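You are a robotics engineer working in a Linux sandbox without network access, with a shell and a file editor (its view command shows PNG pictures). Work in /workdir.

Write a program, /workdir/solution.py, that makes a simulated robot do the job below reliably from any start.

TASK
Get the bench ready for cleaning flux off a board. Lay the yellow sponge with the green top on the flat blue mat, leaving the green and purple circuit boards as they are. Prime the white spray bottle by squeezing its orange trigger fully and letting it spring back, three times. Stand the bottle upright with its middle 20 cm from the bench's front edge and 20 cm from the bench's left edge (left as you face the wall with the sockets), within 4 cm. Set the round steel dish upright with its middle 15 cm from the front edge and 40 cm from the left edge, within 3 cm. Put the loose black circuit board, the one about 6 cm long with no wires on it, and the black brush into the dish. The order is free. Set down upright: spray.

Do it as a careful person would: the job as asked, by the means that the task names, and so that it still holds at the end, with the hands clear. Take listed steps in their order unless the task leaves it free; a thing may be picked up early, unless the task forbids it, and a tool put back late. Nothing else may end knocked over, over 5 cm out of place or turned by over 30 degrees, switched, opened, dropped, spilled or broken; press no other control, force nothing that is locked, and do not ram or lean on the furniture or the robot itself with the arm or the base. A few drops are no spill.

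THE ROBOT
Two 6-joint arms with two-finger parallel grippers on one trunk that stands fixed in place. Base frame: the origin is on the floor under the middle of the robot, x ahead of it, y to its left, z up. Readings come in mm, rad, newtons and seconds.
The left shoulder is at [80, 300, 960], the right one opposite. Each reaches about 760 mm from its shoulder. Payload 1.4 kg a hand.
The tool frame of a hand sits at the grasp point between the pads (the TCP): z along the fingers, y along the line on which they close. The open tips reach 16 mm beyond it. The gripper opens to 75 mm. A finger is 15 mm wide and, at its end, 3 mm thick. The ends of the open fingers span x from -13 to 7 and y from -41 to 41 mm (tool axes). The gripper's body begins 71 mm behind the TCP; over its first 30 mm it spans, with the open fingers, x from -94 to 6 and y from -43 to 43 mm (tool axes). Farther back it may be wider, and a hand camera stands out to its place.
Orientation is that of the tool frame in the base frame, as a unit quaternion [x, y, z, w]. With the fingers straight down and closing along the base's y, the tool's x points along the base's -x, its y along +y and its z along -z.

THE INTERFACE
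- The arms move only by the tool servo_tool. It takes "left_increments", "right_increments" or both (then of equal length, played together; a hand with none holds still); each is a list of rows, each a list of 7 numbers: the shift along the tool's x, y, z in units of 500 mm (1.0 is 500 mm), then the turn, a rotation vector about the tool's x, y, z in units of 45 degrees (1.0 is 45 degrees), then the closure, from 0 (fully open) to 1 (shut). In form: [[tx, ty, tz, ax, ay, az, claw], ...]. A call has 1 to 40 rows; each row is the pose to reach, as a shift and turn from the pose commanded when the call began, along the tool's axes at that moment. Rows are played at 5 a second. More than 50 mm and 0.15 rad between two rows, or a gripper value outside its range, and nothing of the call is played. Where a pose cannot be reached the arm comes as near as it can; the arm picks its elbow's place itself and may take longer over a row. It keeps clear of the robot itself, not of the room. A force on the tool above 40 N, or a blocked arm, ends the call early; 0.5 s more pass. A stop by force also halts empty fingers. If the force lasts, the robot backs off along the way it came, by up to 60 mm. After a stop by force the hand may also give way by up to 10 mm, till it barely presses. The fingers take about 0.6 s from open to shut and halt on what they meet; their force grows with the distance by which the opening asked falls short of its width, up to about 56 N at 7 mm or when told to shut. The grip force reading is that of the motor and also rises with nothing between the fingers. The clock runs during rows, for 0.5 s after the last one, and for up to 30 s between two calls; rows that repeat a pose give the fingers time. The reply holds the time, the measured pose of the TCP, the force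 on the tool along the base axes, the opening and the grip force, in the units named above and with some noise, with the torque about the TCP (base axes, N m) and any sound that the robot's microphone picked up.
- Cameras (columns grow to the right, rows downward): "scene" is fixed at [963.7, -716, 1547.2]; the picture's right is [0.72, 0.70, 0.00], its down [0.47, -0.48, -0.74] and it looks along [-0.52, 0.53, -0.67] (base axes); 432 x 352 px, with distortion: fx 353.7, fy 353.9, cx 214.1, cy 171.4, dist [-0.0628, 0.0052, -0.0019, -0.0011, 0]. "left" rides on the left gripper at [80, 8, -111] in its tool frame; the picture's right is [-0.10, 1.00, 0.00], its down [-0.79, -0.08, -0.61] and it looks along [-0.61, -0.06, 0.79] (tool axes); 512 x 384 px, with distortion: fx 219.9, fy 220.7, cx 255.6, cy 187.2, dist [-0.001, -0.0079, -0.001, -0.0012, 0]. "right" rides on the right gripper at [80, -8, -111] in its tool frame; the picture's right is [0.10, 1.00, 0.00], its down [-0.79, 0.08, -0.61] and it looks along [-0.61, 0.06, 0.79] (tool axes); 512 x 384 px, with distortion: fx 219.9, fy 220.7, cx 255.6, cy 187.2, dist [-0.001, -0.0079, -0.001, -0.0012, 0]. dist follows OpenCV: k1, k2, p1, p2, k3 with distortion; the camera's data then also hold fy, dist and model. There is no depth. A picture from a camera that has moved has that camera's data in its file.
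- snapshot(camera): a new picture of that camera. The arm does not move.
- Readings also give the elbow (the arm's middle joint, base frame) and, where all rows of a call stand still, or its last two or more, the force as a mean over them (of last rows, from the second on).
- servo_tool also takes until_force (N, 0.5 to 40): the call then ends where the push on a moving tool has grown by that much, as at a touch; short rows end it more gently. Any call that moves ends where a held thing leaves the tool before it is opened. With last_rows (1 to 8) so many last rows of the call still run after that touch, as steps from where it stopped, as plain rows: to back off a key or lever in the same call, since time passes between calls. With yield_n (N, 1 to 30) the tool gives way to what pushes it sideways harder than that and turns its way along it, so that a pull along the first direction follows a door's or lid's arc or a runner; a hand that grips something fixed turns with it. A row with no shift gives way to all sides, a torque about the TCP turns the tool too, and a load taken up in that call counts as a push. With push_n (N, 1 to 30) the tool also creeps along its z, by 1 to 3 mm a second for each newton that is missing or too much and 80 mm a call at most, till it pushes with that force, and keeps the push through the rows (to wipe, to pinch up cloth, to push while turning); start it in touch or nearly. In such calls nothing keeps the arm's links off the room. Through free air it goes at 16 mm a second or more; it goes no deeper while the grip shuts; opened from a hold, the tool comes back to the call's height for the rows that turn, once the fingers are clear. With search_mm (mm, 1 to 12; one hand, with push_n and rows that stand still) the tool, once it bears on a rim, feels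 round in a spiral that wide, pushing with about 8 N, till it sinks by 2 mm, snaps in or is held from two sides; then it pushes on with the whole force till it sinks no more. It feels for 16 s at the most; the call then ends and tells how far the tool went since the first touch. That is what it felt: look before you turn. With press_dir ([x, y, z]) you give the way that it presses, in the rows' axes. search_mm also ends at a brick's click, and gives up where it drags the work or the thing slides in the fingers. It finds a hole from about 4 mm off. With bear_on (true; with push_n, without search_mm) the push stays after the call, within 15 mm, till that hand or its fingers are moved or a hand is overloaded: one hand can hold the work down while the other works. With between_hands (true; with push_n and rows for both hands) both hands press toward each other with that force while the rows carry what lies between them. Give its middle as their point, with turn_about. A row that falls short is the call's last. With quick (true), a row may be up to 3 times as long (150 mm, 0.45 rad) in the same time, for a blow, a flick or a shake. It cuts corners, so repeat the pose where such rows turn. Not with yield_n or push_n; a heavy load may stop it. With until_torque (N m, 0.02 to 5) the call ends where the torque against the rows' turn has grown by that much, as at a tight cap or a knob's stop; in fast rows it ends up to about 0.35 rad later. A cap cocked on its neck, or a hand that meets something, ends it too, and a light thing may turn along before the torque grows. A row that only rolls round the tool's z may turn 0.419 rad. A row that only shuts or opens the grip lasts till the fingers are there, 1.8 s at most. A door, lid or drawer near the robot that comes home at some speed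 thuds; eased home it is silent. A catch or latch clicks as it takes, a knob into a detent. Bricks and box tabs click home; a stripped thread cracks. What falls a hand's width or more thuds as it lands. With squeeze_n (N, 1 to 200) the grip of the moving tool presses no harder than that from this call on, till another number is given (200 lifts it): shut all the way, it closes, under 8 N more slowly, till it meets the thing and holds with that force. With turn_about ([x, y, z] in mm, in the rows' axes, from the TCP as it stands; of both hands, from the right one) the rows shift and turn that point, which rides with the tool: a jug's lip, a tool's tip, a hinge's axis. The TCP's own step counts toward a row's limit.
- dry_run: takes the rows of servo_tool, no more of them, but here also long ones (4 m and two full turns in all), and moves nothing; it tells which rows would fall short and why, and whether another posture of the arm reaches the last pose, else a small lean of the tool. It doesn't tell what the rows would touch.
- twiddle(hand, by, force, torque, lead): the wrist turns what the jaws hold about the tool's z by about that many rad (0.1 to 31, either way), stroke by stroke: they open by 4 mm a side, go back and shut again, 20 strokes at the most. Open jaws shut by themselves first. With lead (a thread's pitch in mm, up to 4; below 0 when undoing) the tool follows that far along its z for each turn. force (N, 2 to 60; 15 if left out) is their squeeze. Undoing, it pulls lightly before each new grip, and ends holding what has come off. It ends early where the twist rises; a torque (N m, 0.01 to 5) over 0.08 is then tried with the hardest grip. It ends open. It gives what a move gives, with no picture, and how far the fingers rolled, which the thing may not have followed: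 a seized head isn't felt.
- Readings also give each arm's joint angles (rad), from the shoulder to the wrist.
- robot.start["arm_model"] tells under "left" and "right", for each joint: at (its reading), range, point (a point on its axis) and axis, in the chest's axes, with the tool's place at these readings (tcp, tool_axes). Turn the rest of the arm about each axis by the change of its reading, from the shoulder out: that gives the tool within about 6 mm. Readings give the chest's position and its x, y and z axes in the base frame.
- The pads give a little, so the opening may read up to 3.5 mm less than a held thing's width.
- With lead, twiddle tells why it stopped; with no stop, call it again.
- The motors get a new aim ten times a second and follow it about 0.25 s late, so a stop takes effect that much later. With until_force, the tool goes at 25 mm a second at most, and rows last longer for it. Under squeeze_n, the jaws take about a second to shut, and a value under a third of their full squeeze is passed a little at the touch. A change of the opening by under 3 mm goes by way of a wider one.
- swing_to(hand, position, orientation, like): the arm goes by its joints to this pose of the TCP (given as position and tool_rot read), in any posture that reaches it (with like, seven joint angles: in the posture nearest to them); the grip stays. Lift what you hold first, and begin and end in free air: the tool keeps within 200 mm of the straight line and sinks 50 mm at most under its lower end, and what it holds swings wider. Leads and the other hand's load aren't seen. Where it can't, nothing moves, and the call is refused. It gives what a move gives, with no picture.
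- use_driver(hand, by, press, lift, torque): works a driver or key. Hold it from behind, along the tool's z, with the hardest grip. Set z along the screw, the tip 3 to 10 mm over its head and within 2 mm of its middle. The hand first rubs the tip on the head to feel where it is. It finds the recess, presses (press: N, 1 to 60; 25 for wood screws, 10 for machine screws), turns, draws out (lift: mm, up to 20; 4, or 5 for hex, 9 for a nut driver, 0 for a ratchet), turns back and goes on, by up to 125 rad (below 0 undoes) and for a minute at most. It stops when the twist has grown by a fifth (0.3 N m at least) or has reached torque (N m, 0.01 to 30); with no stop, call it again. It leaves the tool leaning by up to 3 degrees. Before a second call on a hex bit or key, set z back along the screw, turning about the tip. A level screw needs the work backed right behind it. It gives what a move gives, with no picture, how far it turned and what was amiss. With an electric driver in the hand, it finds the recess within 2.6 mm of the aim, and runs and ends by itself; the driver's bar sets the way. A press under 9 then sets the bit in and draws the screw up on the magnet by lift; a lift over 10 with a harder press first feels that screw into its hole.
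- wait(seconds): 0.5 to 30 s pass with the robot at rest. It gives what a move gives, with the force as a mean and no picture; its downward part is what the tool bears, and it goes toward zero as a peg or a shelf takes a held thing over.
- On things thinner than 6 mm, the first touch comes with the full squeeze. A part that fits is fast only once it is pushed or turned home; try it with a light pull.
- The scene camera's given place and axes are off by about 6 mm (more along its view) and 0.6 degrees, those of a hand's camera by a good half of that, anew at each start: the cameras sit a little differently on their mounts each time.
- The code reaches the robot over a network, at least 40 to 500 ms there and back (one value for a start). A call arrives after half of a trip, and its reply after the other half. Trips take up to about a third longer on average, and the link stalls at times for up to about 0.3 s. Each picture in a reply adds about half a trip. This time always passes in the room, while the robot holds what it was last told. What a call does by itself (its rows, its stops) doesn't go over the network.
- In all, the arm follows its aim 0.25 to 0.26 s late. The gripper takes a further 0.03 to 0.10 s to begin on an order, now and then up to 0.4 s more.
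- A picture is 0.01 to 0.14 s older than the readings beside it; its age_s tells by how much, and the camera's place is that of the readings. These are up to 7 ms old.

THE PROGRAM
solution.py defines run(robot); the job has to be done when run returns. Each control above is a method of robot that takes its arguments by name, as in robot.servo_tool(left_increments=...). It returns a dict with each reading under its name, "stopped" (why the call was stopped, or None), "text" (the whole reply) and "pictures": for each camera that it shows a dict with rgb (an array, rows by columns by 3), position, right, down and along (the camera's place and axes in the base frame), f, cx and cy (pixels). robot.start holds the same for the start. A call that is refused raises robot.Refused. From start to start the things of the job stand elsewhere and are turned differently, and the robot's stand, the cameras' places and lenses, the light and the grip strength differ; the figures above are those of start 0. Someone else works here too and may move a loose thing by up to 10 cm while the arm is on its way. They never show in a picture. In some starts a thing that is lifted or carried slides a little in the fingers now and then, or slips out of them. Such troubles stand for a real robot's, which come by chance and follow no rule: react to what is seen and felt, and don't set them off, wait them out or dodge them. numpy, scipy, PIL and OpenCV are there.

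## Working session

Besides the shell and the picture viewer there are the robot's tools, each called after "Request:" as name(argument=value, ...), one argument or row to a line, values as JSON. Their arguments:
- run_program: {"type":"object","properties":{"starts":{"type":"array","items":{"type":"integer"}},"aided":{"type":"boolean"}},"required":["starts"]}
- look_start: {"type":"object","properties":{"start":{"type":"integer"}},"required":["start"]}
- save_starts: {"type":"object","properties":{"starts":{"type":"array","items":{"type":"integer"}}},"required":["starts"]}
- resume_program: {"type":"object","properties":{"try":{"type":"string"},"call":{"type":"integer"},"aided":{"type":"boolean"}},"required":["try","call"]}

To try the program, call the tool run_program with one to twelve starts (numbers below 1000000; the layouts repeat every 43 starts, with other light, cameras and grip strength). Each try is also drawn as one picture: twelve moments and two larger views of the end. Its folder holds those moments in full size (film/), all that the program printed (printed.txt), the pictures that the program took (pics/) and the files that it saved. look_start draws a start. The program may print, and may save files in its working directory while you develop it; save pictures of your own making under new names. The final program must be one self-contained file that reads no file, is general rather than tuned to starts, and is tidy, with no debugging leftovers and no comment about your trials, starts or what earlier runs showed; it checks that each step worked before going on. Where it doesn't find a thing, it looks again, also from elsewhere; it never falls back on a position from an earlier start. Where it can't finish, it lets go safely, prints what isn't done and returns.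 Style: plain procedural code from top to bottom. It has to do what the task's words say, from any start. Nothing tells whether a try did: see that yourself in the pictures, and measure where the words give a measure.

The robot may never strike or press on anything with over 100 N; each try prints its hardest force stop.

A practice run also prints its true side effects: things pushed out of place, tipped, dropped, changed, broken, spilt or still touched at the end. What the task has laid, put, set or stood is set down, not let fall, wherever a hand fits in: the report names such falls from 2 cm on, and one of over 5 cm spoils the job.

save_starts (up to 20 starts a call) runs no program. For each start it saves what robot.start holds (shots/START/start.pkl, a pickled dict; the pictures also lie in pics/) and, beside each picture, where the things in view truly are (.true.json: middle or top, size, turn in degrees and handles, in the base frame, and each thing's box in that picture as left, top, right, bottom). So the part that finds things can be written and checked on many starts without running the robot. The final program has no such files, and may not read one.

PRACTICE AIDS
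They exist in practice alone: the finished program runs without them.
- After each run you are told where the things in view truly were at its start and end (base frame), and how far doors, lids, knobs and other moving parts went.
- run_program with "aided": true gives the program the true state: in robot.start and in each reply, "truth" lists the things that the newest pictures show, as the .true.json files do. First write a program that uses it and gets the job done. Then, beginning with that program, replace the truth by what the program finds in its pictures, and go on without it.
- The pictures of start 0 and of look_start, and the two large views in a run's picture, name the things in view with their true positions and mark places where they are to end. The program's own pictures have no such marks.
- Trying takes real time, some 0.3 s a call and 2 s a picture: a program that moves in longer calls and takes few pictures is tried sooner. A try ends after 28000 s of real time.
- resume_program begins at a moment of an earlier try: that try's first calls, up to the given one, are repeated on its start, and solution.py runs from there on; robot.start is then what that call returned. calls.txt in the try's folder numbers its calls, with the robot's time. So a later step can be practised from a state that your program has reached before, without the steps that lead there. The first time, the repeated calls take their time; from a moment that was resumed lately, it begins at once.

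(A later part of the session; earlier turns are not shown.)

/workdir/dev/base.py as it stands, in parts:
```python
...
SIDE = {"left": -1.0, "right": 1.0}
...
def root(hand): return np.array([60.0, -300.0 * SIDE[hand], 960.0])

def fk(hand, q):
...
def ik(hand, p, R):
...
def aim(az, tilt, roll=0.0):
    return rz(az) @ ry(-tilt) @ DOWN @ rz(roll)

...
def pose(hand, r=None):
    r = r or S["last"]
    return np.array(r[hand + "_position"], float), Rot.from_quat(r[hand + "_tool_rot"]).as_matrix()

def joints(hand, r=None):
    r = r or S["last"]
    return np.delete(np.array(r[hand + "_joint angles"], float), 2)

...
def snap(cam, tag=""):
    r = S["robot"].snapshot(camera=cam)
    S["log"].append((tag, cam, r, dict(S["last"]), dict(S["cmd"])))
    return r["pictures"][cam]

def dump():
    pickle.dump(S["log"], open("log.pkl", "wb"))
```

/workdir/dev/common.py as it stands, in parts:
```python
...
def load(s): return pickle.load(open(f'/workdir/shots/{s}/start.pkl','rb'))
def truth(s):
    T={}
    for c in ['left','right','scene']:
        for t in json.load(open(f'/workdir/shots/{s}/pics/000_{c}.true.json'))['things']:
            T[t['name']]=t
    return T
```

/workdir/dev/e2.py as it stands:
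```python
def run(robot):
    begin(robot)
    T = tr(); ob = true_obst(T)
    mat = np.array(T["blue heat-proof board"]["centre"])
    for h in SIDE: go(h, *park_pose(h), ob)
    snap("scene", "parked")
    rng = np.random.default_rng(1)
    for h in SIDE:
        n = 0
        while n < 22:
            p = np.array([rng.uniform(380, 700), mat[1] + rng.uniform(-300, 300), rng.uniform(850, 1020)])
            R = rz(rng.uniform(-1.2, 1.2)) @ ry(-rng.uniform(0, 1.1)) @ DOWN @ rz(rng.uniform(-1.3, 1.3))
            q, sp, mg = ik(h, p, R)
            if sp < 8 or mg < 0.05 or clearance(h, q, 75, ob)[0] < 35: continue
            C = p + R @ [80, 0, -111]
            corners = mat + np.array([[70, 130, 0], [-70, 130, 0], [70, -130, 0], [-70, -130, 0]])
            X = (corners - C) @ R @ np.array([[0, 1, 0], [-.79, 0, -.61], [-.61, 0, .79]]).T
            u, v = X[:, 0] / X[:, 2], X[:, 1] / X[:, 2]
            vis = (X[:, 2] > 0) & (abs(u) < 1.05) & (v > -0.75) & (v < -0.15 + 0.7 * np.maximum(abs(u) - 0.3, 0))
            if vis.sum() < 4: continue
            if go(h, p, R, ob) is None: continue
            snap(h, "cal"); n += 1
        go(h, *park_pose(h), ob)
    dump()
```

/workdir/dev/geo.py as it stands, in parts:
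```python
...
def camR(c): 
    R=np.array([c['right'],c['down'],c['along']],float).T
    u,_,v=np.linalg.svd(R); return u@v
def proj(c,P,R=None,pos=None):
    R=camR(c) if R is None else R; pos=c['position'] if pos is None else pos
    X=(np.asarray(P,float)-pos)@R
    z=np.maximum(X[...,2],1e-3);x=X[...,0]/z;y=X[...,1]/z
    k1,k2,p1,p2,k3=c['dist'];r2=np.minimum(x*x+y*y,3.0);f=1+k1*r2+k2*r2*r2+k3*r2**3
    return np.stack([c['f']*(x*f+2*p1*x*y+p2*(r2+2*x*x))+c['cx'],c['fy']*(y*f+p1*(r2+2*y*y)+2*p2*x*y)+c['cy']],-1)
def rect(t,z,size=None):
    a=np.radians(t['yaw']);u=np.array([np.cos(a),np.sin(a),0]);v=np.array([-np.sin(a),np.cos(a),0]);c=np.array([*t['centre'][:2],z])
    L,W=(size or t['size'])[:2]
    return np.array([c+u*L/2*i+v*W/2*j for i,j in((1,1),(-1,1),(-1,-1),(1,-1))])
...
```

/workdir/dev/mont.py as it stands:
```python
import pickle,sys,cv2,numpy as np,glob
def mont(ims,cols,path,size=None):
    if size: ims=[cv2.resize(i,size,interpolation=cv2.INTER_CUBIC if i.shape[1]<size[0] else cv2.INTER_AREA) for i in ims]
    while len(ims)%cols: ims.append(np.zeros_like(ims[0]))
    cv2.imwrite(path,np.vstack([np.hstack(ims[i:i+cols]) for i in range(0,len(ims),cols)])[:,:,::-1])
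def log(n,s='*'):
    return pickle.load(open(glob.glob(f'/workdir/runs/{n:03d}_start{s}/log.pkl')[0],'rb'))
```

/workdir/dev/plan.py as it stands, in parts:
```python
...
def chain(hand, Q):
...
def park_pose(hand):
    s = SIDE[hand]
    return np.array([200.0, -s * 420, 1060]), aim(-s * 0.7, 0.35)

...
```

View /workdir/dev/a.png

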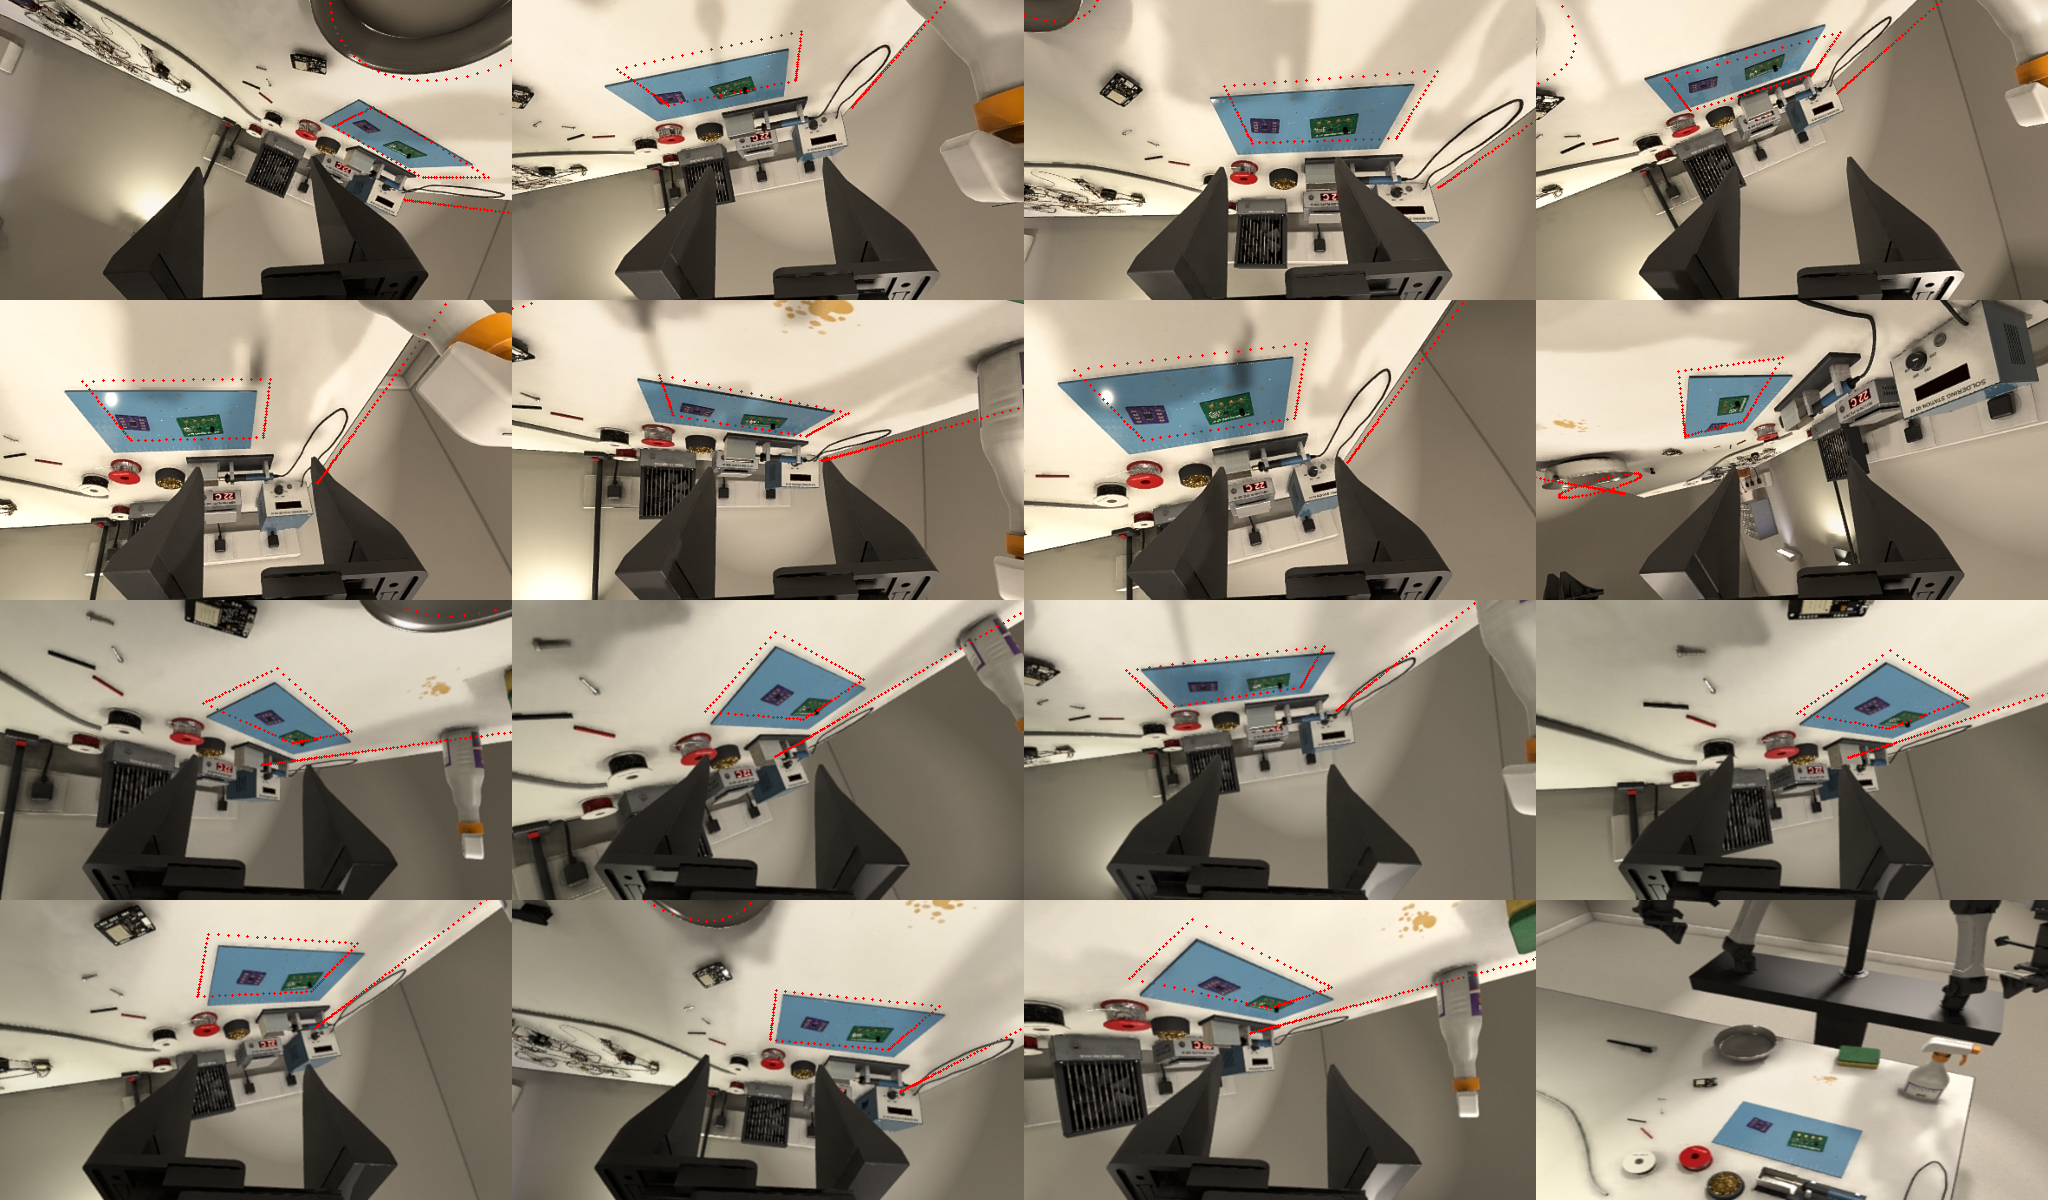

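```bash
cd /workdir; cat > dev/cal1.py <<'E'
import sys; sys.path.insert(0,'/workdir/dev')
from mont import *; from geo import *; from common import *
from base import *
from scipy.optimize import least_squares
from scipy.ndimage import map_coordinates
def undist(c,uv):
    K=np.array([[c['f'],0,c['cx']],[0,c['fy'],c['cy']],[0,0,1]])
    return cv2.undistortPoints(np.asarray(uv,float).reshape(-1,1,2),K,np.array(c['dist'],float)).reshape(-1,2)
def mat_quad(c,guess):
    im=c['rgb'].astype(np.float32)
    b=(im[...,2]-im[...,0])/(im.sum(2)+20)
    m=((b>0.08)&(im[...,1]>im[...,0]+8)&(im[...,2]>70)).astype(np.uint8)
    m=cv2.morphologyEx(m,cv2.MORPH_OPEN,np.ones((3,3)))
    n,lab,st,ce=cv2.connectedComponentsWithStats(m)
    pm=np.zeros_like(m);cv2.fillPoly(pm,[guess.astype(np.int32)],1)
    k=1+np.argmax([(pm[lab==i]).sum() for i in range(1,n)])
    cs=cv2.findContours((lab==k).astype(np.uint8),cv2.RETR_EXTERNAL,cv2.CHAIN_APPROX_NONE)[0][0][:,0].astype(float)
    return cs
def edges(c,quad):
    im=cv2.GaussianBlur(c['rgb'].astype(np.float32),(0,0),0.6)
    out=[]
    cen=quad.mean(0)
    for i in range(4):
        a,b=quad[i],quad[(i+1)%4];L=np.linalg.norm(b-a);t=(b-a)/L;n=np.array([-t[1],t[0]]);n*=np.sign(n@(a-cen))
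        P=a+np.outer(np.linspace(0.08,0.92,16),b-a)
        s=np.arange(-5,5.01,0.25)
        G=P[:,None]+s[None,:,None]*n
        pr=np.stack([map_coordinates(im[...,k],[G[...,1],G[...,0]],order=1) for k in range(3)],-1)
        g=np.gradient(pr[...,0],axis=1); j=g.argmax(1)
        pts=[]
        for k in range(len(P)):
            if 6<=j[k]<len(s)-6:
                w=np.maximum(g[k,j[k]-5:j[k]+6]-0.4*g[k,j[k]],0)
                o=pr[k,min(j[k]+8,len(s)-1)]; ii=pr[k,max(j[k]-8,0)]
                if o[0]>ii[0]*1.3 and ii[2]>ii[0]*1.1 and o[2]<o[0]*1.12: pts.append(P[k]+n*(w@s[j[k]-5:j[k]+6])/w.sum())
        out.append(np.array(pts).reshape(-1,2))
    return out
def res(R,pos,M,E):
    r=[]
    cen=M.mean(0)
    for i in range(4):
        a,b=M[i].copy(),M[(i+1)%4].copy()
        if ((a+b)/2-cen)[:2]@(pos-(a+b)/2)[:2]>0: a[2]=b[2]=800
        n=np.cross((a-pos)@R,(b-pos)@R);n/=np.linalg.norm(n[:2])
        r.append((E[i]@n[:2]+n[2])*220)
    return np.concatenate(r)
def measure(c,M):
    R0=camR(c);g=proj(c,M);cs=mat_quad(c,g)
    def f(x):
        q=proj(c,M,R0@Rot.from_rotvec(x[:3]).as_matrix(),c['position']+x[3:]*200)
        d=[]
        for i in range(4):
            a,b=q[i],q[(i+1)%4];t=np.clip((cs-a)@(b-a)/((b-a)@(b-a)),0,1);d.append(np.linalg.norm(cs-a-t[:,None]*(b-a),axis=1))
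        return np.r_[np.min(d,0),x[3:]*50]
    sh=(cs.max(0)+cs.min(0))/2-(g.max(0)+g.min(0))/2
    x=least_squares(f,np.r_[sh[1]/220,-sh[0]/220,0,0,0,0],loss='soft_l1').x
    x=least_squares(f,x,loss='cauchy').x
    q=proj(c,M,R0@Rot.from_rotvec(x[:3]).as_matrix(),c['position']+x[3:]*200)
    return [undist(c,e) if len(e) else e for e in edges(c,q)]
if __name__=='__main__':
    D={}
    for s in [5,14,26,3]:
        L=log(5,s);M=rect(truth(s)['blue heat-proof board'],804)
        for e in L[1:]:
            c=e[2]['pictures'][e[1]];E=measure(c,M)
            f=lambda x:res(camR(c)@Rot.from_rotvec(x[:3]).as_matrix(),c['position']+x[3:],M,E)
            o=least_squares(f,np.zeros(6),loss='soft_l1',f_scale=0.3,x_scale=[.01]*3+[2]*3)
            p,R=pose(e[1],e[3]);Rt=camR(c)@Rot.from_rotvec(o.x[:3]).as_matrix();dR=Rt@camR(c).T
            pt=c['position']+o.x[3:]+dR@(p-c['position'])
            if s==14: print(e[1],[len(k) for k in E],'%.2f'%o.fun.std(),np.degrees(R.T@Rot.from_matrix(dR).as_rotvec()),pt-p,joints(e[1],e[3]))
            D.setdefault((s,e[1]),[]).append(dict(c={k:v for k,v in c.items() if k!='rgb'},E=E,M=M,q=joints(e[1],e[3]),pose=(p,R),cmd=e[4][e[1]],force=e[3][e[1]+'_force'],fit=(Rt,c['position']+o.x[3:]),sd=o.fun.std()))
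    pickle.dump(D,open('dev/cal1.pkl','wb'))
E
python3 dev/cal1.py
```

```text
left [16, 16, 16, 16] 0.08 [-3.8 -1.8  1. ] [  8.1   7.6 -12.1] [1.1 0.7 1.  0.7 2.3 1.3]
left [15, 16, 16, 16] 0.08 [-3.   3.7 -1.6] [  1.    7.7 -14.5] [0.6 0.1 2.1 0.  1.7 0.1]
left [16, 16, 16, 16] 0.09 [-4.3  0.6  0.1] [ 1.5  7.9 -5.8] [0.7 0.5 1.5 0.6 2.2 0.7]
left [16, 16, 16, 16] 0.09 [-3.5  2.4 -0.3] [ -0.9   4.2 -11.7] [0.5 0.  2.  0.3 2.  0.3]
left [15, 16, 16, 16] 0.09 [-4.3  2.3 -2.8] [ -0.7   2.5 -11.8] [0.4 0.4 1.5 0.5 1.4 0.5]
left [16, 16, 16, 16] 0.11 [-4.1  2.5 -1.4] [  1.6   6.1 -16.1] [ 0.5 -0.2  2.3  0.   1.8  0.4]
left [16, 16, 16, 15] 0.08 [-4.1  2.2 -1.3] [-1.5  5.8 -8.4] [0.5 0.7 1.  0.9 1.7 0.4]
left [16, 16, 16, 16] 0.07 [-4.6  0.1 -0.5] [  2.3   8.  -10.8] [0.7 0.  1.8 0.6 2.  0.9]
left [16, 16, 16, 16] 0.08 [-3.9  2.2 -0.3] [ 1.5  8.4 -8.7] [0.7 0.5 1.4 0.5 2.1 0.3]
left [16, 16, 16, 16] 0.07 [-3.3 -1.3  1.2] [ 5.5  7.3 -0.7] [0.9 0.5 1.4 0.9 2.6 0.9]
left [16, 16, 16, 16] 0.11 [-3.6  3.4 -2.8] [ -1.9   2.5 -11.5] [0.3 0.6 1.3 0.5 1.4 0.2]
left [9, 1, 0, 0] 0.14 [-13.8  -2.   -2. ] [-14.1  37.7  -4.9] [1.1 0.4 1.7 0.2 2.4 0.9]
left [16, 16, 15, 16] 0.10 [-4.1  2.3 -1.4] [-3.1  3.4 -5.6] [0.3 0.5 1.2 1.1 1.8 0.4]
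left [10, 16, 16, 16] 0.07 [-4.8  1.7 -2.8] [  0.7   5.2 -11.9] [0.4 0.5 1.4 0.7 1.4 0.6]
left [16, 16, 16, 16] 0.07 [-4.8  0.4 -1. ] [  3.2   8.1 -12.5] [0.7 0.5 1.3 0.7 1.8 0.9]
left [16, 16, 16, 16] 0.09 [-4.1 -0.7  0.5] [ 3.1  7.1 -7.8] [0.7 0.4 1.7 0.5 2.3 1. ]
left [16, 16, 16, 16] 0.10 [-3.7  3.2 -2.8] [  0.6   2.6 -16.4] [0.4 0.1 2.  0.1 1.4 0.2]
left [16, 16, 16, 16] 0.08 [ 2.1  2.8 -5.7] [  0.2  -1.5 -16. ] [-0.2  0.8  0.8  0.9  0.7 -1.3]
left [16, 16, 16, 16] 0.09 [-4.   2.1 -0.5] [-3.6  3.4 -6.3] [0.4 0.8 0.8 1.2 2.  0.4]
left [16, 16, 16, 16] 0.10 [-2.9 -2.4  1.3] [ 7.5  8.1 -2.5] [1.1 0.7 1.  1.2 2.5 1.3]
left [16, 16, 16, 16] 0.09 [ 1.8  2.8 -6. ] [  0.4  -1.5 -14.6] [-0.3  0.7  1.1  0.8  0.7 -1.3]
left [16, 16, 16, 16] 0.08 [ 1.5  3.  -6.1] [  1.   -0.  -15.4] [-0.3  0.8  1.1  0.8  0.6 -1.2]
right [16, 16, 16, 16] 0.07 [ 2.8  0.9 -0.5] [-7.3 -1.8 -2.1] [0.6 0.6 1.2 0.8 1.7 0.4]
right [16, 16, 16, 16] 0.08 [ 2.8  0.4 -0.6] [-4.4 -5.3 -7.7] [0.7 0.2 2.  0.1 1.7 0.6]
right [16, 16, 16, 16] 0.06 [0.8 2.9 1.2] [-7.  -4.9 -4.8] [ 0.2  0.5  1.5  0.4  1.1 -0.4]
right [12, 16, 16, 16] 0.16 [ 1.6 -1.9 -2. ] [-5.5 -2.5 -1.5] [1.  0.8 1.2 0.7 2.5 0.9]
right [16, 16, 16, 16] 0.06 [2.3 1.  1.6] [-5.8  0.2 -2.7] [-0.1  0.3  1.7  0.6  0.9  0.3]
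right [16, 16, 16, 16] 0.07 [1.4 2.4 2. ] [-5.5 -3.8 -4.4] [ 0.1  0.9  0.8  0.8  0.8 -0.2]
right [13, 15, 16, 16] 0.13 [0.5 3.1 0.9] [-9.4 -7.1 -9.1] [ 0.3  0.4  2.1 -0.3  1.4 -0.5]
right [16, 16, 16, 16] 0.07 [0.3 2.8 1.6] [-6.8 -6.4 -6.4] [ 0.2  0.1  1.9  0.4  0.9 -0.6]
right [16, 16, 16, 16] 0.07 [ 2.4 -0.2 -1.5] [-5.8 -4.1 -6. ] [0.9 0.4 1.6 0.2 2.1 0.7]
right [16, 16, 16, 16] 0.09 [-2.5  2.2  1.1] [ -7.4 -11.3  -1.4] [ 0.1 -0.   1.9  0.9  1.  -1.6]
right [16, 16, 16, 16] 0.12 [ 2.2 -0.2 -1.6] [-5.6 -5.2 -6.4] [0.9 0.6 1.5 0.1 2.1 0.7]
right [16, 16, 16, 16] 0.06 [1.3 2.6 1.6] [-6.  -2.9 -5.7] [ 0.1  0.8  1.1  0.5  1.1 -0.2]
right [10, 16, 16, 16] 0.15 [2.3 1.6 0.8] [-8.8 -4.7 -6.1] [ 0.3 -0.   2.4 -0.1  1.3  0.2]
right [16, 16, 16, 16] 0.08 [-2.   2.7  0.9] [-5.9 -8.9 -2.6] [ 0.3  0.2  1.6  0.7  1.2 -1.3]
right [16, 16, 16, 16] 0.06 [2.6 1.3 0.4] [-7.2 -2.8 -4.4] [0.4 0.2 1.6 0.5 1.4 0.3]
right [16, 16, 16, 16] 0.07 [2.4 2.1 0.8] [-5.7 -5.2 -3.8] [0.5 0.6 1.1 0.8 1.2 0.1]
right [10, 16, 16, 16] 0.17 [ 2.5  0.9 -1. ] [-5.5 -5.1 -9.5] [ 0.8  0.5  2.  -0.3  1.8  0.5]
right [16, 16, 16, 16] 0.07 [ 2.6  0.2 -1. ] [-6.9 -0.  -0. ] [0.6 0.5 1.1 1.  1.9 0.5]
right [10, 16, 16, 16] 0.13 [ 2.5  0.5 -1.2] [-5.7 -5.8 -8.5] [ 0.9  0.5  1.8 -0.1  1.9  0.5]
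right [16, 16, 16, 16] 0.08 [ 2.9  0.4 -0.2] [-5.7 -1.8 -7. ] [0.6 0.4 1.6 0.2 1.5 0.7]
right [16, 16, 16, 16] 0.06 [1.4 2.6 1.4] [-6.2 -3.2 -6.9] [ 0.3  0.5  1.7  0.1  1.  -0.2]
right [15, 16, 16, 16] 0.10 [1.8 1.8 1.7] [-8.3 -1.5 -7.6] [ 0.1  0.2  2.1 -0.1  1.  -0. ]
```

```bash
cd /workdir; cat > dev/cal2.py <<'E'
from cal1 import *
np.set_printoptions(precision=2)
D=pickle.load(open('/workdir/dev/cal1.pkl','rb'))
def grav(h,q):
    # potential-energy gradient with rough link masses
    def U(q):
        p,R,(j2,j3,j4,w,L)=fk(h,q)
        return 9.81e-3*(1.3*(j2+j3)[2]/2+1.0*(j3+j4)[2]/2+0.45*(j4+w)[2]/2+0.4*w[2]+0.7*(w+R@[0,0,65])[2])
    return np.array([(U(q+d)-U(q-d))/2e-4 for d in np.eye(6)*1e-4])
def truecam(h,d,x,use):
    q=d['q']; dq=x[0:6]*0.01
    if 'g' in use: dq=dq-x[12:18]*0.01*d['g']
    if 's' in use: dq=dq+x[18:24]*0.01*(q-[0,0.5,1.5,0.6,1.57,0])
    if 'b' in use: dq=dq+x[24:30]*0.01*d['dir']
    if 'G' in use: dq=dq-x[30:36]*0.01*np.tanh(d['g']/0.05)
    p0,R0,_=fk(h,q);p1,R1,_=fk(h,q+dq)
    dR=R1@R0.T;c=d['c']
    R=dR@camR(c);pos=p1+dR@(c['position']-p0)
    return R@Rot.from_rotvec(x[6:9]*0.01).as_matrix(),pos+R1@x[9:12]
if __name__=='__main__':
  for (s,h),ds in D.items():
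    qp=ik(h,*__import__('numpy').array([200.0, -SIDE[h] * 420, 1060])[None], aim(-SIDE[h] * 0.7, 0.35))[0]
    for d in ds: d['g']=grav(h,d['q']); d['dir']=np.sign(d['q']-qp); qp=d['q']
    ds=[d for d in ds if min(len(e) for e in d['E'])>=6 and d['sd']<0.25]
    print(s,h,len(ds))
    for use in ['','g','gs','gb','gbG','gsbG']:
        def f(x): return np.r_[np.concatenate([res(*truecam(h,d,x,use),d['M'],d['E']) for d in ds]),x*0.05]
        o=least_squares(f,np.zeros(36),loss='soft_l1',f_scale=1)
        print('  ',use,'rms %.2f'%o.fun[:-36].std(),'off',o.x[:6],'cam',o.x[6:12],*[f'{k} {o.x[i:i+6]}' for k,i in (('g',12),('s',18),('b',24),('G',30)) if k in use and use=='gbG'])
E
cd dev; python3 cal2.py
```

```text
Still running in the background as job /tmp/bash_jobs.1000/c806a58befa8 (pid 1349).
```

```bash
kill -- -$(cat /tmp/bash_jobs.1000/c806a58befa8/pid); cat /tmp/bash_jobs.1000/c806a58befa8/stdout; cd /workdir/dev; cat > cal2.py <<'E'
import os; os.environ['OMP_NUM_THREADS']='1'; os.environ['OPENBLAS_NUM_THREADS']='1'
from cal1 import *
exec(open('plan.py').read())
np.set_printoptions(precision=2)
D=pickle.load(open('/workdir/dev/cal1.pkl','rb'))
def grav(h,q):
    def U(q):
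        p,R,(j2,j3,j4,w,L)=fk(h,q)
        return 9.81e-3*(1.3*(j2+j3)[2]/2+1.0*(j3+j4)[2]/2+0.45*(j4+w)[2]/2+0.4*w[2]+0.7*(w+R@[0,0,65])[2])
    return np.array([(U(q+d)-U(q-d))/2e-4 for d in np.eye(6)*1e-4])
def prep(h,ds):
    qp=ik(h,*park_pose(h))[0]
    for d in ds: d['g']=grav(h,d['q']); d['dir']=np.sign(d['q']-qp); qp=d['q']
    ds=[d for d in ds if min(len(e) for e in d['E'])>=6 and d['sd']<0.25]
    Q=np.array([d['q'] for d in ds]);G=np.array([d['g'] for d in ds]);B=np.array([d['dir'] for d in ds])
    p0,R0=chain(h,Q)[:2]
    Rc=R0.transpose(0,2,1)@np.array([camR(d['c']) for d in ds]);pc=np.einsum('nji,nj->ni',R0,np.array([d['c']['position'] for d in ds])-p0)
    idx=[];A=[];Bb=[];X=[]
    for k,d in enumerate(ds):
        M=d['M'];pos=d['c']['position']
        for i in range(4):
            a,b=M[i].copy(),M[(i+1)%4].copy()
            if ((a+b)/2-M.mean(0))[:2]@(pos-(a+b)/2)[:2]>0: a[2]=b[2]=800
            for e in d['E'][i][::3]: idx.append(k);A.append(a);Bb.append(b);X.append([*e,1])
    return dict(h=h,ds=ds,Q=Q,G=G,B=B,Rc=Rc,pc=pc,idx=np.array(idx),A=np.array(A),Bb=np.array(Bb),X=np.array(X))
def cams(P,x,use):
    dq=x[0:6]*0.01+0*P['Q']
    if 'g' in use: dq=dq-x[12:18]*0.01*P['G']
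    if 's' in use: dq=dq+x[18:24]*0.01*(P['Q']-[0,0.5,1.5,0.6,1.57,0])
    if 'b' in use: dq=dq+x[24:30]*0.01*P['B']
    if 'G' in use: dq=dq-x[30:36]*0.01*np.tanh(P['G']/0.05)
    p,R=chain(P['h'],P['Q']+dq)[:2]
    if 't' in use:
        r=Rot.from_rotvec(x[39:42]*0.01).as_matrix(); p=(p-root(P['h']))@r.T+root(P['h'])+x[36:39];R=r@R
    return R@P['Rc']@Rot.from_rotvec(x[6:9]*0.01).as_matrix(),p+np.einsum('nij,nj->ni',R,P['pc']+x[9:12]),p,R
def resid(P,x,use):
    R,pos=cams(P,x,use)[:2];R=R[P['idx']];pos=pos[P['idx']]
    n=np.einsum('nji,nj->ni',R,np.cross(P['A']-pos,P['Bb']-pos))
    return 220*(n*P['X']).sum(1)/np.hypot(n[:,0],n[:,1])
if __name__=='__main__':
  for (s,h),ds in D.items():
    P=prep(h,ds)
    print(s,h,len(P['ds']))
    for use in ['','g','gs','gb','gt','gG','gsbGt']:
        f=lambda x: np.r_[resid(P,x,use),x*0.1]
        o=least_squares(f,np.zeros(42),method='lm')
        print('  ',use,'rms %.2f'%o.fun[:-42].std(),*(['off',o.x[:6],'cam',o.x[6:12]] if use in('g','gsbGt') else []),*[f'{k} {o.x[i:i+6]}' for k,i in (('g',12),('s',18),('b',24),('G',30),('t',36)) if k in use and use in('g','gsbGt')],end='\n' if use in ('g','gsbGt') else '')
E
time timeout 500 python3 cal2.py
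```

```text
5 left 15
    rms 0.61   g rms 0.59 off [ 0.03  0.09  0.75  2.61 -0.1  -7.95] cam [-0.15 -2.46  1.76 -0.59  5.69 -0.2 ] g [ 0.    0.01 -0.3   0.53  0.35  0.  ]
   gs rms 0.52   gb rms 0.46   gt rms 0.34   gG rms 0.56   gsbGt rms 0.21 off [-0.65  1.18 -1.29  0.6  -0.21 -8.75] cam [-0.16 -2.09  1.08 -1.97  5.71 -1.71] g [ 0.   -0.1   0.38  1.22  3.96  0.  ] s [ 0.43  2.71  1.29  1.17  1.77 -0.41] b [-0.2  -0.1  -0.06  0.01 -0.08  0.04] G [ 0.    1.18 -1.29  0.6   0.35  0.  ] t [-1.61 -9.1  -5.02  0.39 -1.42  0.65]
5 right 18
    rms 0.54   g rms 0.41 off [ 2.01 -1.11  0.06 -1.25  5.02 -2.35] cam [-1.52  0.6  -0.94  5.44  1.66 -3.92] g [0.   0.08 0.06 0.32 1.12 0.  ]
   gs rms 0.34   gb rms 0.36   gt rms 0.31   gG rms 0.40   gsbGt rms 0.25 off [ 0.31  0.14  0.32 -0.48  4.97 -1.56] cam [-0.98  1.18 -1.25  3.41  0.14 -3.64] g [ 0.   -0.08  0.06 -0.78  1.62  0.  ] s [ 0.96  0.62 -0.68 -0.93  0.86 -0.25] b [ 0.   -0.04 -0.   -0.04 -0.05  0.11] G [ 0.    0.14  0.32 -0.48  0.01  0.  ] t [-5.72  5.89 -2.23 -0.49 -0.73  0.31]
14 left 21
    rms 1.65   g rms 0.98 off [ 0.36  4.88 -2.19  5.89  4.23 -0.64] cam [-0.91  3.45 -2.81  1.84 -6.86  5.27] g [ 0.   -0.22 -0.27  1.86  0.26  0.  ]
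   gs rms 0.73   gb rms 0.87   gt rms 0.51   gG rms 0.97   gsbGt rms 0.32 off [ 0.32  2.14 -0.53  2.9   4.61  1.35] cam [-0.04  2.12 -2.43  2.89 -2.95 -1.12] g [ 0.   -0.13  0.15  0.89  1.58  0.  ] s [-0.13  1.54  0.66  0.92  0.29 -0.2 ] b [-0.19 -0.17 -0.07  0.   -0.09 -0.02] G [ 0.    2.14 -0.53  2.9   0.19  0.  ] t [12.32 -3.98 -1.04 -0.65 -2.14 -0.32]
14 right 22
    rms 0.90   g rms 0.64 off [ 0.54  1.93 -1.23  3.31  3.93  2.09] cam [-0.38  1.37 -0.74  1.59 -0.37 -3.34] g [ 0.   -0.06 -0.07  1.24  0.75  0.  ]
   gs rms 0.54   gb rms 0.44   gt rms 0.44   gG rms 0.64   gsbGt rms 0.24 off [0.46 0.87 0.04 1.54 4.16 0.18] cam [-0.22 -0.16  0.89  2.54  3.32 -3.42] g [0.   0.05 0.03 1.02 3.33 0.  ] s [0.56 0.8  0.69 0.55 1.14 0.16] b [-0.15 -0.09 -0.02 -0.03 -0.17 -0.18] G [0.   0.87 0.04 1.54 0.33 0.  ] t [ 5.21 -0.13 -2.32  0.85 -2.36  0.46]
26 left 21
    rms 0.86   g rms 0.75 off [ 0.39  3.91 -2.55  2.72  3.56  4.5 ] cam [-1.27  0.14 -0.39 -0.34  1.34 -5.93] g [ 0.   -0.11  0.09 -0.27 -4.22  0.  ]
   gs rms 0.66   gb rms 0.60   gt rms 0.38   gG rms 0.74   gsbGt rms 0.20 off [ 0.42 -0.75  1.08  0.7   3.56  4.9 ] cam [-0.54  0.39 -0.25 -2.02  0.02 -0.67] g [ 0.    0.48 -0.47  1.72 -0.17  0.  ] s [ 0.08 -2.47  0.94  1.03  0.09 -0.5 ] b [-0.19 -0.1  -0.02 -0.02 -0.08 -0.1 ] G [ 0.   -0.75  1.08  0.7   0.23  0.  ] t [ 0.42  0.4  -5.33  0.03 -3.22 -0.43]
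26 right 18
    rms 0.60   g rms 0.50 off [-0.85  1.36 -2.69  3.13 -0.82  4.25] cam [-0.11  1.47 -2.72 -3.65 -2.37  1.64] g [ 0.   -0.04  0.24  0.52  0.73  0.  ]
   gs rms 0.43   gb rms 0.37   gt rms 0.33   gG rms 0.49   gsbGt rms 0.17 off [-0.11 -0.14 -0.33  1.56 -0.87  0.81] cam [ 0.27 -0.59  0.34 -4.46  1.16  0.25] g [ 0.    0.2  -0.05  0.91  1.47  0.  ] s [ 0.2  -0.59  0.61  0.62  0.74 -0.24] b [-0.16 -0.04  0.02 -0.02 -0.14 -0.09] G [ 0.   -0.14 -0.33  1.56  0.36  0.  ] t [ 3.11 -2.42 -6.83  0.21 -1.94 -0.11]
3 left 19
    rms 0.86   g rms 0.83 off [ 0.47  2.63 -0.92  1.84  2.85 -3.93] cam [-0.4   0.43  0.77 -6.17  2.65 -3.02] g [ 0.   -0.05  0.18  0.25 -0.88  0.  ]
   gs rms 0.70   gb rms 0.60   gt rms 0.54   gG rms 0.82   gsbGt rms 0.32 off [-0.15  1.84 -0.69  2.16  2.27 -5.04] cam [-0.    0.86 -0.92 -5.34  3.31 -2.31] g [ 0.   -0.18  0.44 -0.9  -2.24  0.  ] s [ 0.42  1.58 -0.5  -0.99 -0.49 -0.18] b [-0.22 -0.03  0.08  0.1  -0.15 -0.  ] G [ 0.    1.84 -0.69  2.15  0.3   0.  ] t [ 3.55 -6.44 -9.26  0.05 -3.45  0.15]
3 right 20
    rms 0.83   g rms 0.58 off [ 1.88 -2.8   1.48 -3.46  3.08  0.04] cam [-1.44  0.72 -1.82  6.14 -2.45 -6.75] g [ 0.    0.14  0.05 -0.14  0.67  0.  ]
   gs rms 0.46   gb rms 0.55   gt rms 0.32   gG rms 0.57   gsbGt rms 0.20 off [ 0.58 -0.29 -0.21 -2.19  3.   -2.58] cam [-0.47 -0.51  0.51  0.74 -0.16 -5.11] g [ 0.    0.24 -0.05  0.98  2.09  0.  ] s [ 0.22 -0.64  0.7   0.74  0.69 -0.28] b [-0.18 -0.03  0.01  0.03 -0.12  0.  ] G [ 0.   -0.29 -0.21 -2.2   0.14  0.  ] t [-12.18   0.58  -3.46   0.04  -1.86   0.58]
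real	0m16.382s
user	0m15.352s
sys	0m0.397s
```

```bash
cd /workdir/dev; cat > cal3.py <<'E'
from cal2 import *
def resid2(P,x,use):
    R,pos=cams(P,x,use)[:2];R=R[P['idx']];pos=pos[P['idx']]
    A=P['A'].copy();B=P['Bb'].copy()
    if 'z' in use:
        near=A[:,2]<801;A[near,2]+=x[43];B[near,2]+=x[43]
    n=np.einsum('nji,nj->ni',R,np.cross(A-pos,B-pos))
    return 220*(n*P['X']).sum(1)/np.hypot(n[:,0],n[:,1])+(x[42] if 'e' in use else 0)
for (s,h),ds in D.items():
    P=prep(h,ds)
    print(s,h,len(P['ds']))
    for use in ['gbe','gbz','gbt','gbez','gbezt','gbezs']:
        f=lambda x: np.r_[resid2(P,x,use),x*0.1]
        o=least_squares(f,np.zeros(44),method='lm')
        print('  ',use,'rms %.2f'%o.fun[:-44].std(),o.x[42:],*(['off',o.x[:6],'cam',o.x[6:12]] if use in('gbez',) else []),*[f'{k} {o.x[i:i+6]}' for k,i in (('g',12),('s',18),('b',24),('G',30),('t',36)) if k in use and (use in('gbez',) or k=='t')])
E
timeout 500 python3 cal3.py;  python3 - <<'E'
from mont import *
L=log(5,14)
im=L[19][2]['pictures']['left']['rgb']
cv2.imwrite('a.png',cv2.resize(im[20:200,20:340],None,fx=4,fy=4,interpolation=cv2.INTER_NEAREST)[:,:,::-1])
E
```

```text
5 left 15
   gbe rms 0.46 [0.13 0.  ]
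   gbz rms 0.45 [0.   0.98]
   gbt rms 0.28 [0. 0.] t [ -1.73 -10.37  -4.98   0.28  -1.98   0.72]
   gbez rms 0.44 [-0.37  2.63] off [-0.13  0.61  0.81  2.17 -0.1  -6.11] cam [-0.1  -3.56  3.19 -2.68  7.29  0.1 ] g [ 0.    0.02 -0.4   1.05  1.17  0.  ] b [-0.25 -0.02 -0.01  0.01 -0.07 -0.34]
   gbezt rms 0.25 [0.07 1.53] t [  3.8  -10.66  -1.99   0.39  -1.01   0.68]
   gbezs rms 0.34 [-0.46  3.78]
5 right 18
   gbe rms 0.34 [0.29 0.  ]
   gbz rms 0.35 [0.   1.01]
   gbt rms 0.28 [0. 0.] t [-9.59  3.49  1.48  0.03 -1.45  0.57]
   gbez rms 0.34 [ 0.33 -0.18] off [ 2.03 -0.31 -1.09 -0.73  4.99 -3.55] cam [-1.29 -0.27 -0.03  4.6   3.53 -3.9 ] g [0.   0.07 0.09 0.27 0.89 0.  ] b [-0.04 -0.06 -0.02 -0.01  0.02  0.1 ]
   gbezt rms 0.27 [ 0.36 -0.81] t [-8.34  4.81  1.29  0.01 -1.36  0.53]
   gbezs rms 0.28 [ 0.46 -0.21]
14 left 21
   gbe rms 0.79 [-0.9  0. ]
   gbz rms 0.84 [ 0.   -2.56]
   gbt rms 0.35 [0. 0.] t [12.84 -4.75 -2.01 -0.81 -2.28 -0.25]
   gbez rms 0.78 [-1.27  1.99] off [ 0.44  5.36 -3.39  5.9   4.21 -0.26] cam [-0.91  2.96 -2.58  5.14 -4.14 -0.54] g [ 0.   -0.22 -0.15  1.36 -2.26  0.  ] b [-0.17  0.03  0.12  0.04 -0.06 -0.52]
   gbezt rms 0.35 [0.   0.27] t [13.21 -5.07 -1.74 -0.78 -2.14 -0.23]
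   gbezs rms 0.57 [-1.35  3.41]
14 right 22
   gbe rms 0.43 [0.21 0.  ]
   gbz rms 0.42 [0.   1.06]
   gbt rms 0.30 [0. 0.] t [ 2.81 -2.1  -2.02  0.93 -2.41  0.63]
   gbez rms 0.42 [-0.22  1.85] off [ 0.48  2.05 -2.92  3.41  3.96  1.24] cam [ 0.12  0.77 -0.09 -0.11  1.84 -3.82] g [ 0.   -0.03  0.14  1.09 -1.    0.  ] b [-0.23 -0.09 -0.   -0.01 -0.27 -0.4 ]
   gbezt rms 0.26 [0.02 1.39] t [ 5.63  0.07 -0.05  0.73 -1.78  0.57]
   gbezs rms 0.37 [-0.3   2.27]
26 left 21
   gbe rms 0.59 [0.13 0.  ]
   gbz rms 0.59 [0.   0.95]
   gbt rms 0.24 [0. 0.] t [ 1.5   2.02 -1.54  0.2  -2.87 -0.52]
   gbez rms 0.59 [-0.21  1.66] off [ 0.31  2.34 -2.04  2.8   3.63  1.49] cam [-1.04  2.02 -2.62 -1.1  -3.4  -2.53] g [ 0.   -0.02  0.01  0.46 -1.93  0.  ] b [-0.13 -0.11 -0.08 -0.13  0.04 -0.53]
   gbezt rms 0.21 [0.23 0.79] t [ 5.34  0.79  0.87  0.3  -2.33 -0.53]
   gbezs rms 0.48 [-0.05  2.75]
26 right 18
   gbe rms 0.36 [0.2 0. ]
   gbz rms 0.35 [0.   1.13]
   gbt rms 0.24 [0. 0.] t [ 1.14 -4.42 -5.77  0.2  -1.97 -0.1 ]
   gbez rms 0.35 [-0.13  1.57] off [-0.98  0.9  -2.7   3.04 -0.99  2.03] cam [ 0.38  0.34 -1.04 -5.34  0.25  1.55] g [0.   0.03 0.16 1.08 0.68 0.  ] b [-0.16 -0.06  0.04 -0.07 -0.15 -0.3 ]
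   gbezt rms 0.24 [0.04 0.59] t [ 2.74 -2.88 -4.13 -0.02 -1.44 -0.16]
   gbezs rms 0.31 [-0.13  1.47]
3 left 19
   gbe rms 0.58 [0.37 0.  ]
   gbz rms 0.58 [0.   1.55]
   gbt rms 0.37 [0. 0.] t [ 2.32 -5.96 -6.88  0.44 -3.26  0.09]
   gbez rms 0.58 [0.11 1.24] off [  0.07   3.59  -4.74   3.25   2.77 -10.26] cam [-0.04  3.83 -4.3  -6.66 -3.98 -1.5 ] g [ 0.   -0.07  0.49  0.41 -0.21  0.  ] b [-0.28 -0.06  0.11  0.18 -0.13  0.09]
   gbezt rms 0.36 [ 0.19 -1.01] t [ 1.8  -5.8  -8.34  0.31 -3.63  0.09]
   gbezs rms 0.49 [ 0.81 -0.88]
3 right 20
   gbe rms 0.46 [0.73 0.  ]
   gbz rms 0.50 [0.   2.29]
   gbt rms 0.25 [0. 0.] t [-12.33  -0.53  -2.02   0.17  -1.82   0.66]
   gbez rms 0.46 [0.72 0.03] off [ 1.84 -2.25 -0.53 -3.1   3.   -0.48] cam [-0.88  0.33 -1.34  1.44 -0.64 -5.79] g [ 0.    0.16  0.29 -0.03  1.09  0.  ] b [-0.16 -0.06 -0.03  0.05 -0.06  0.08]
   gbezt rms 0.24 [0.18 0.16] t [-11.28   0.23  -1.08   0.08  -1.63   0.63]
   gbezs rms 0.34 [0.56 0.14]
```

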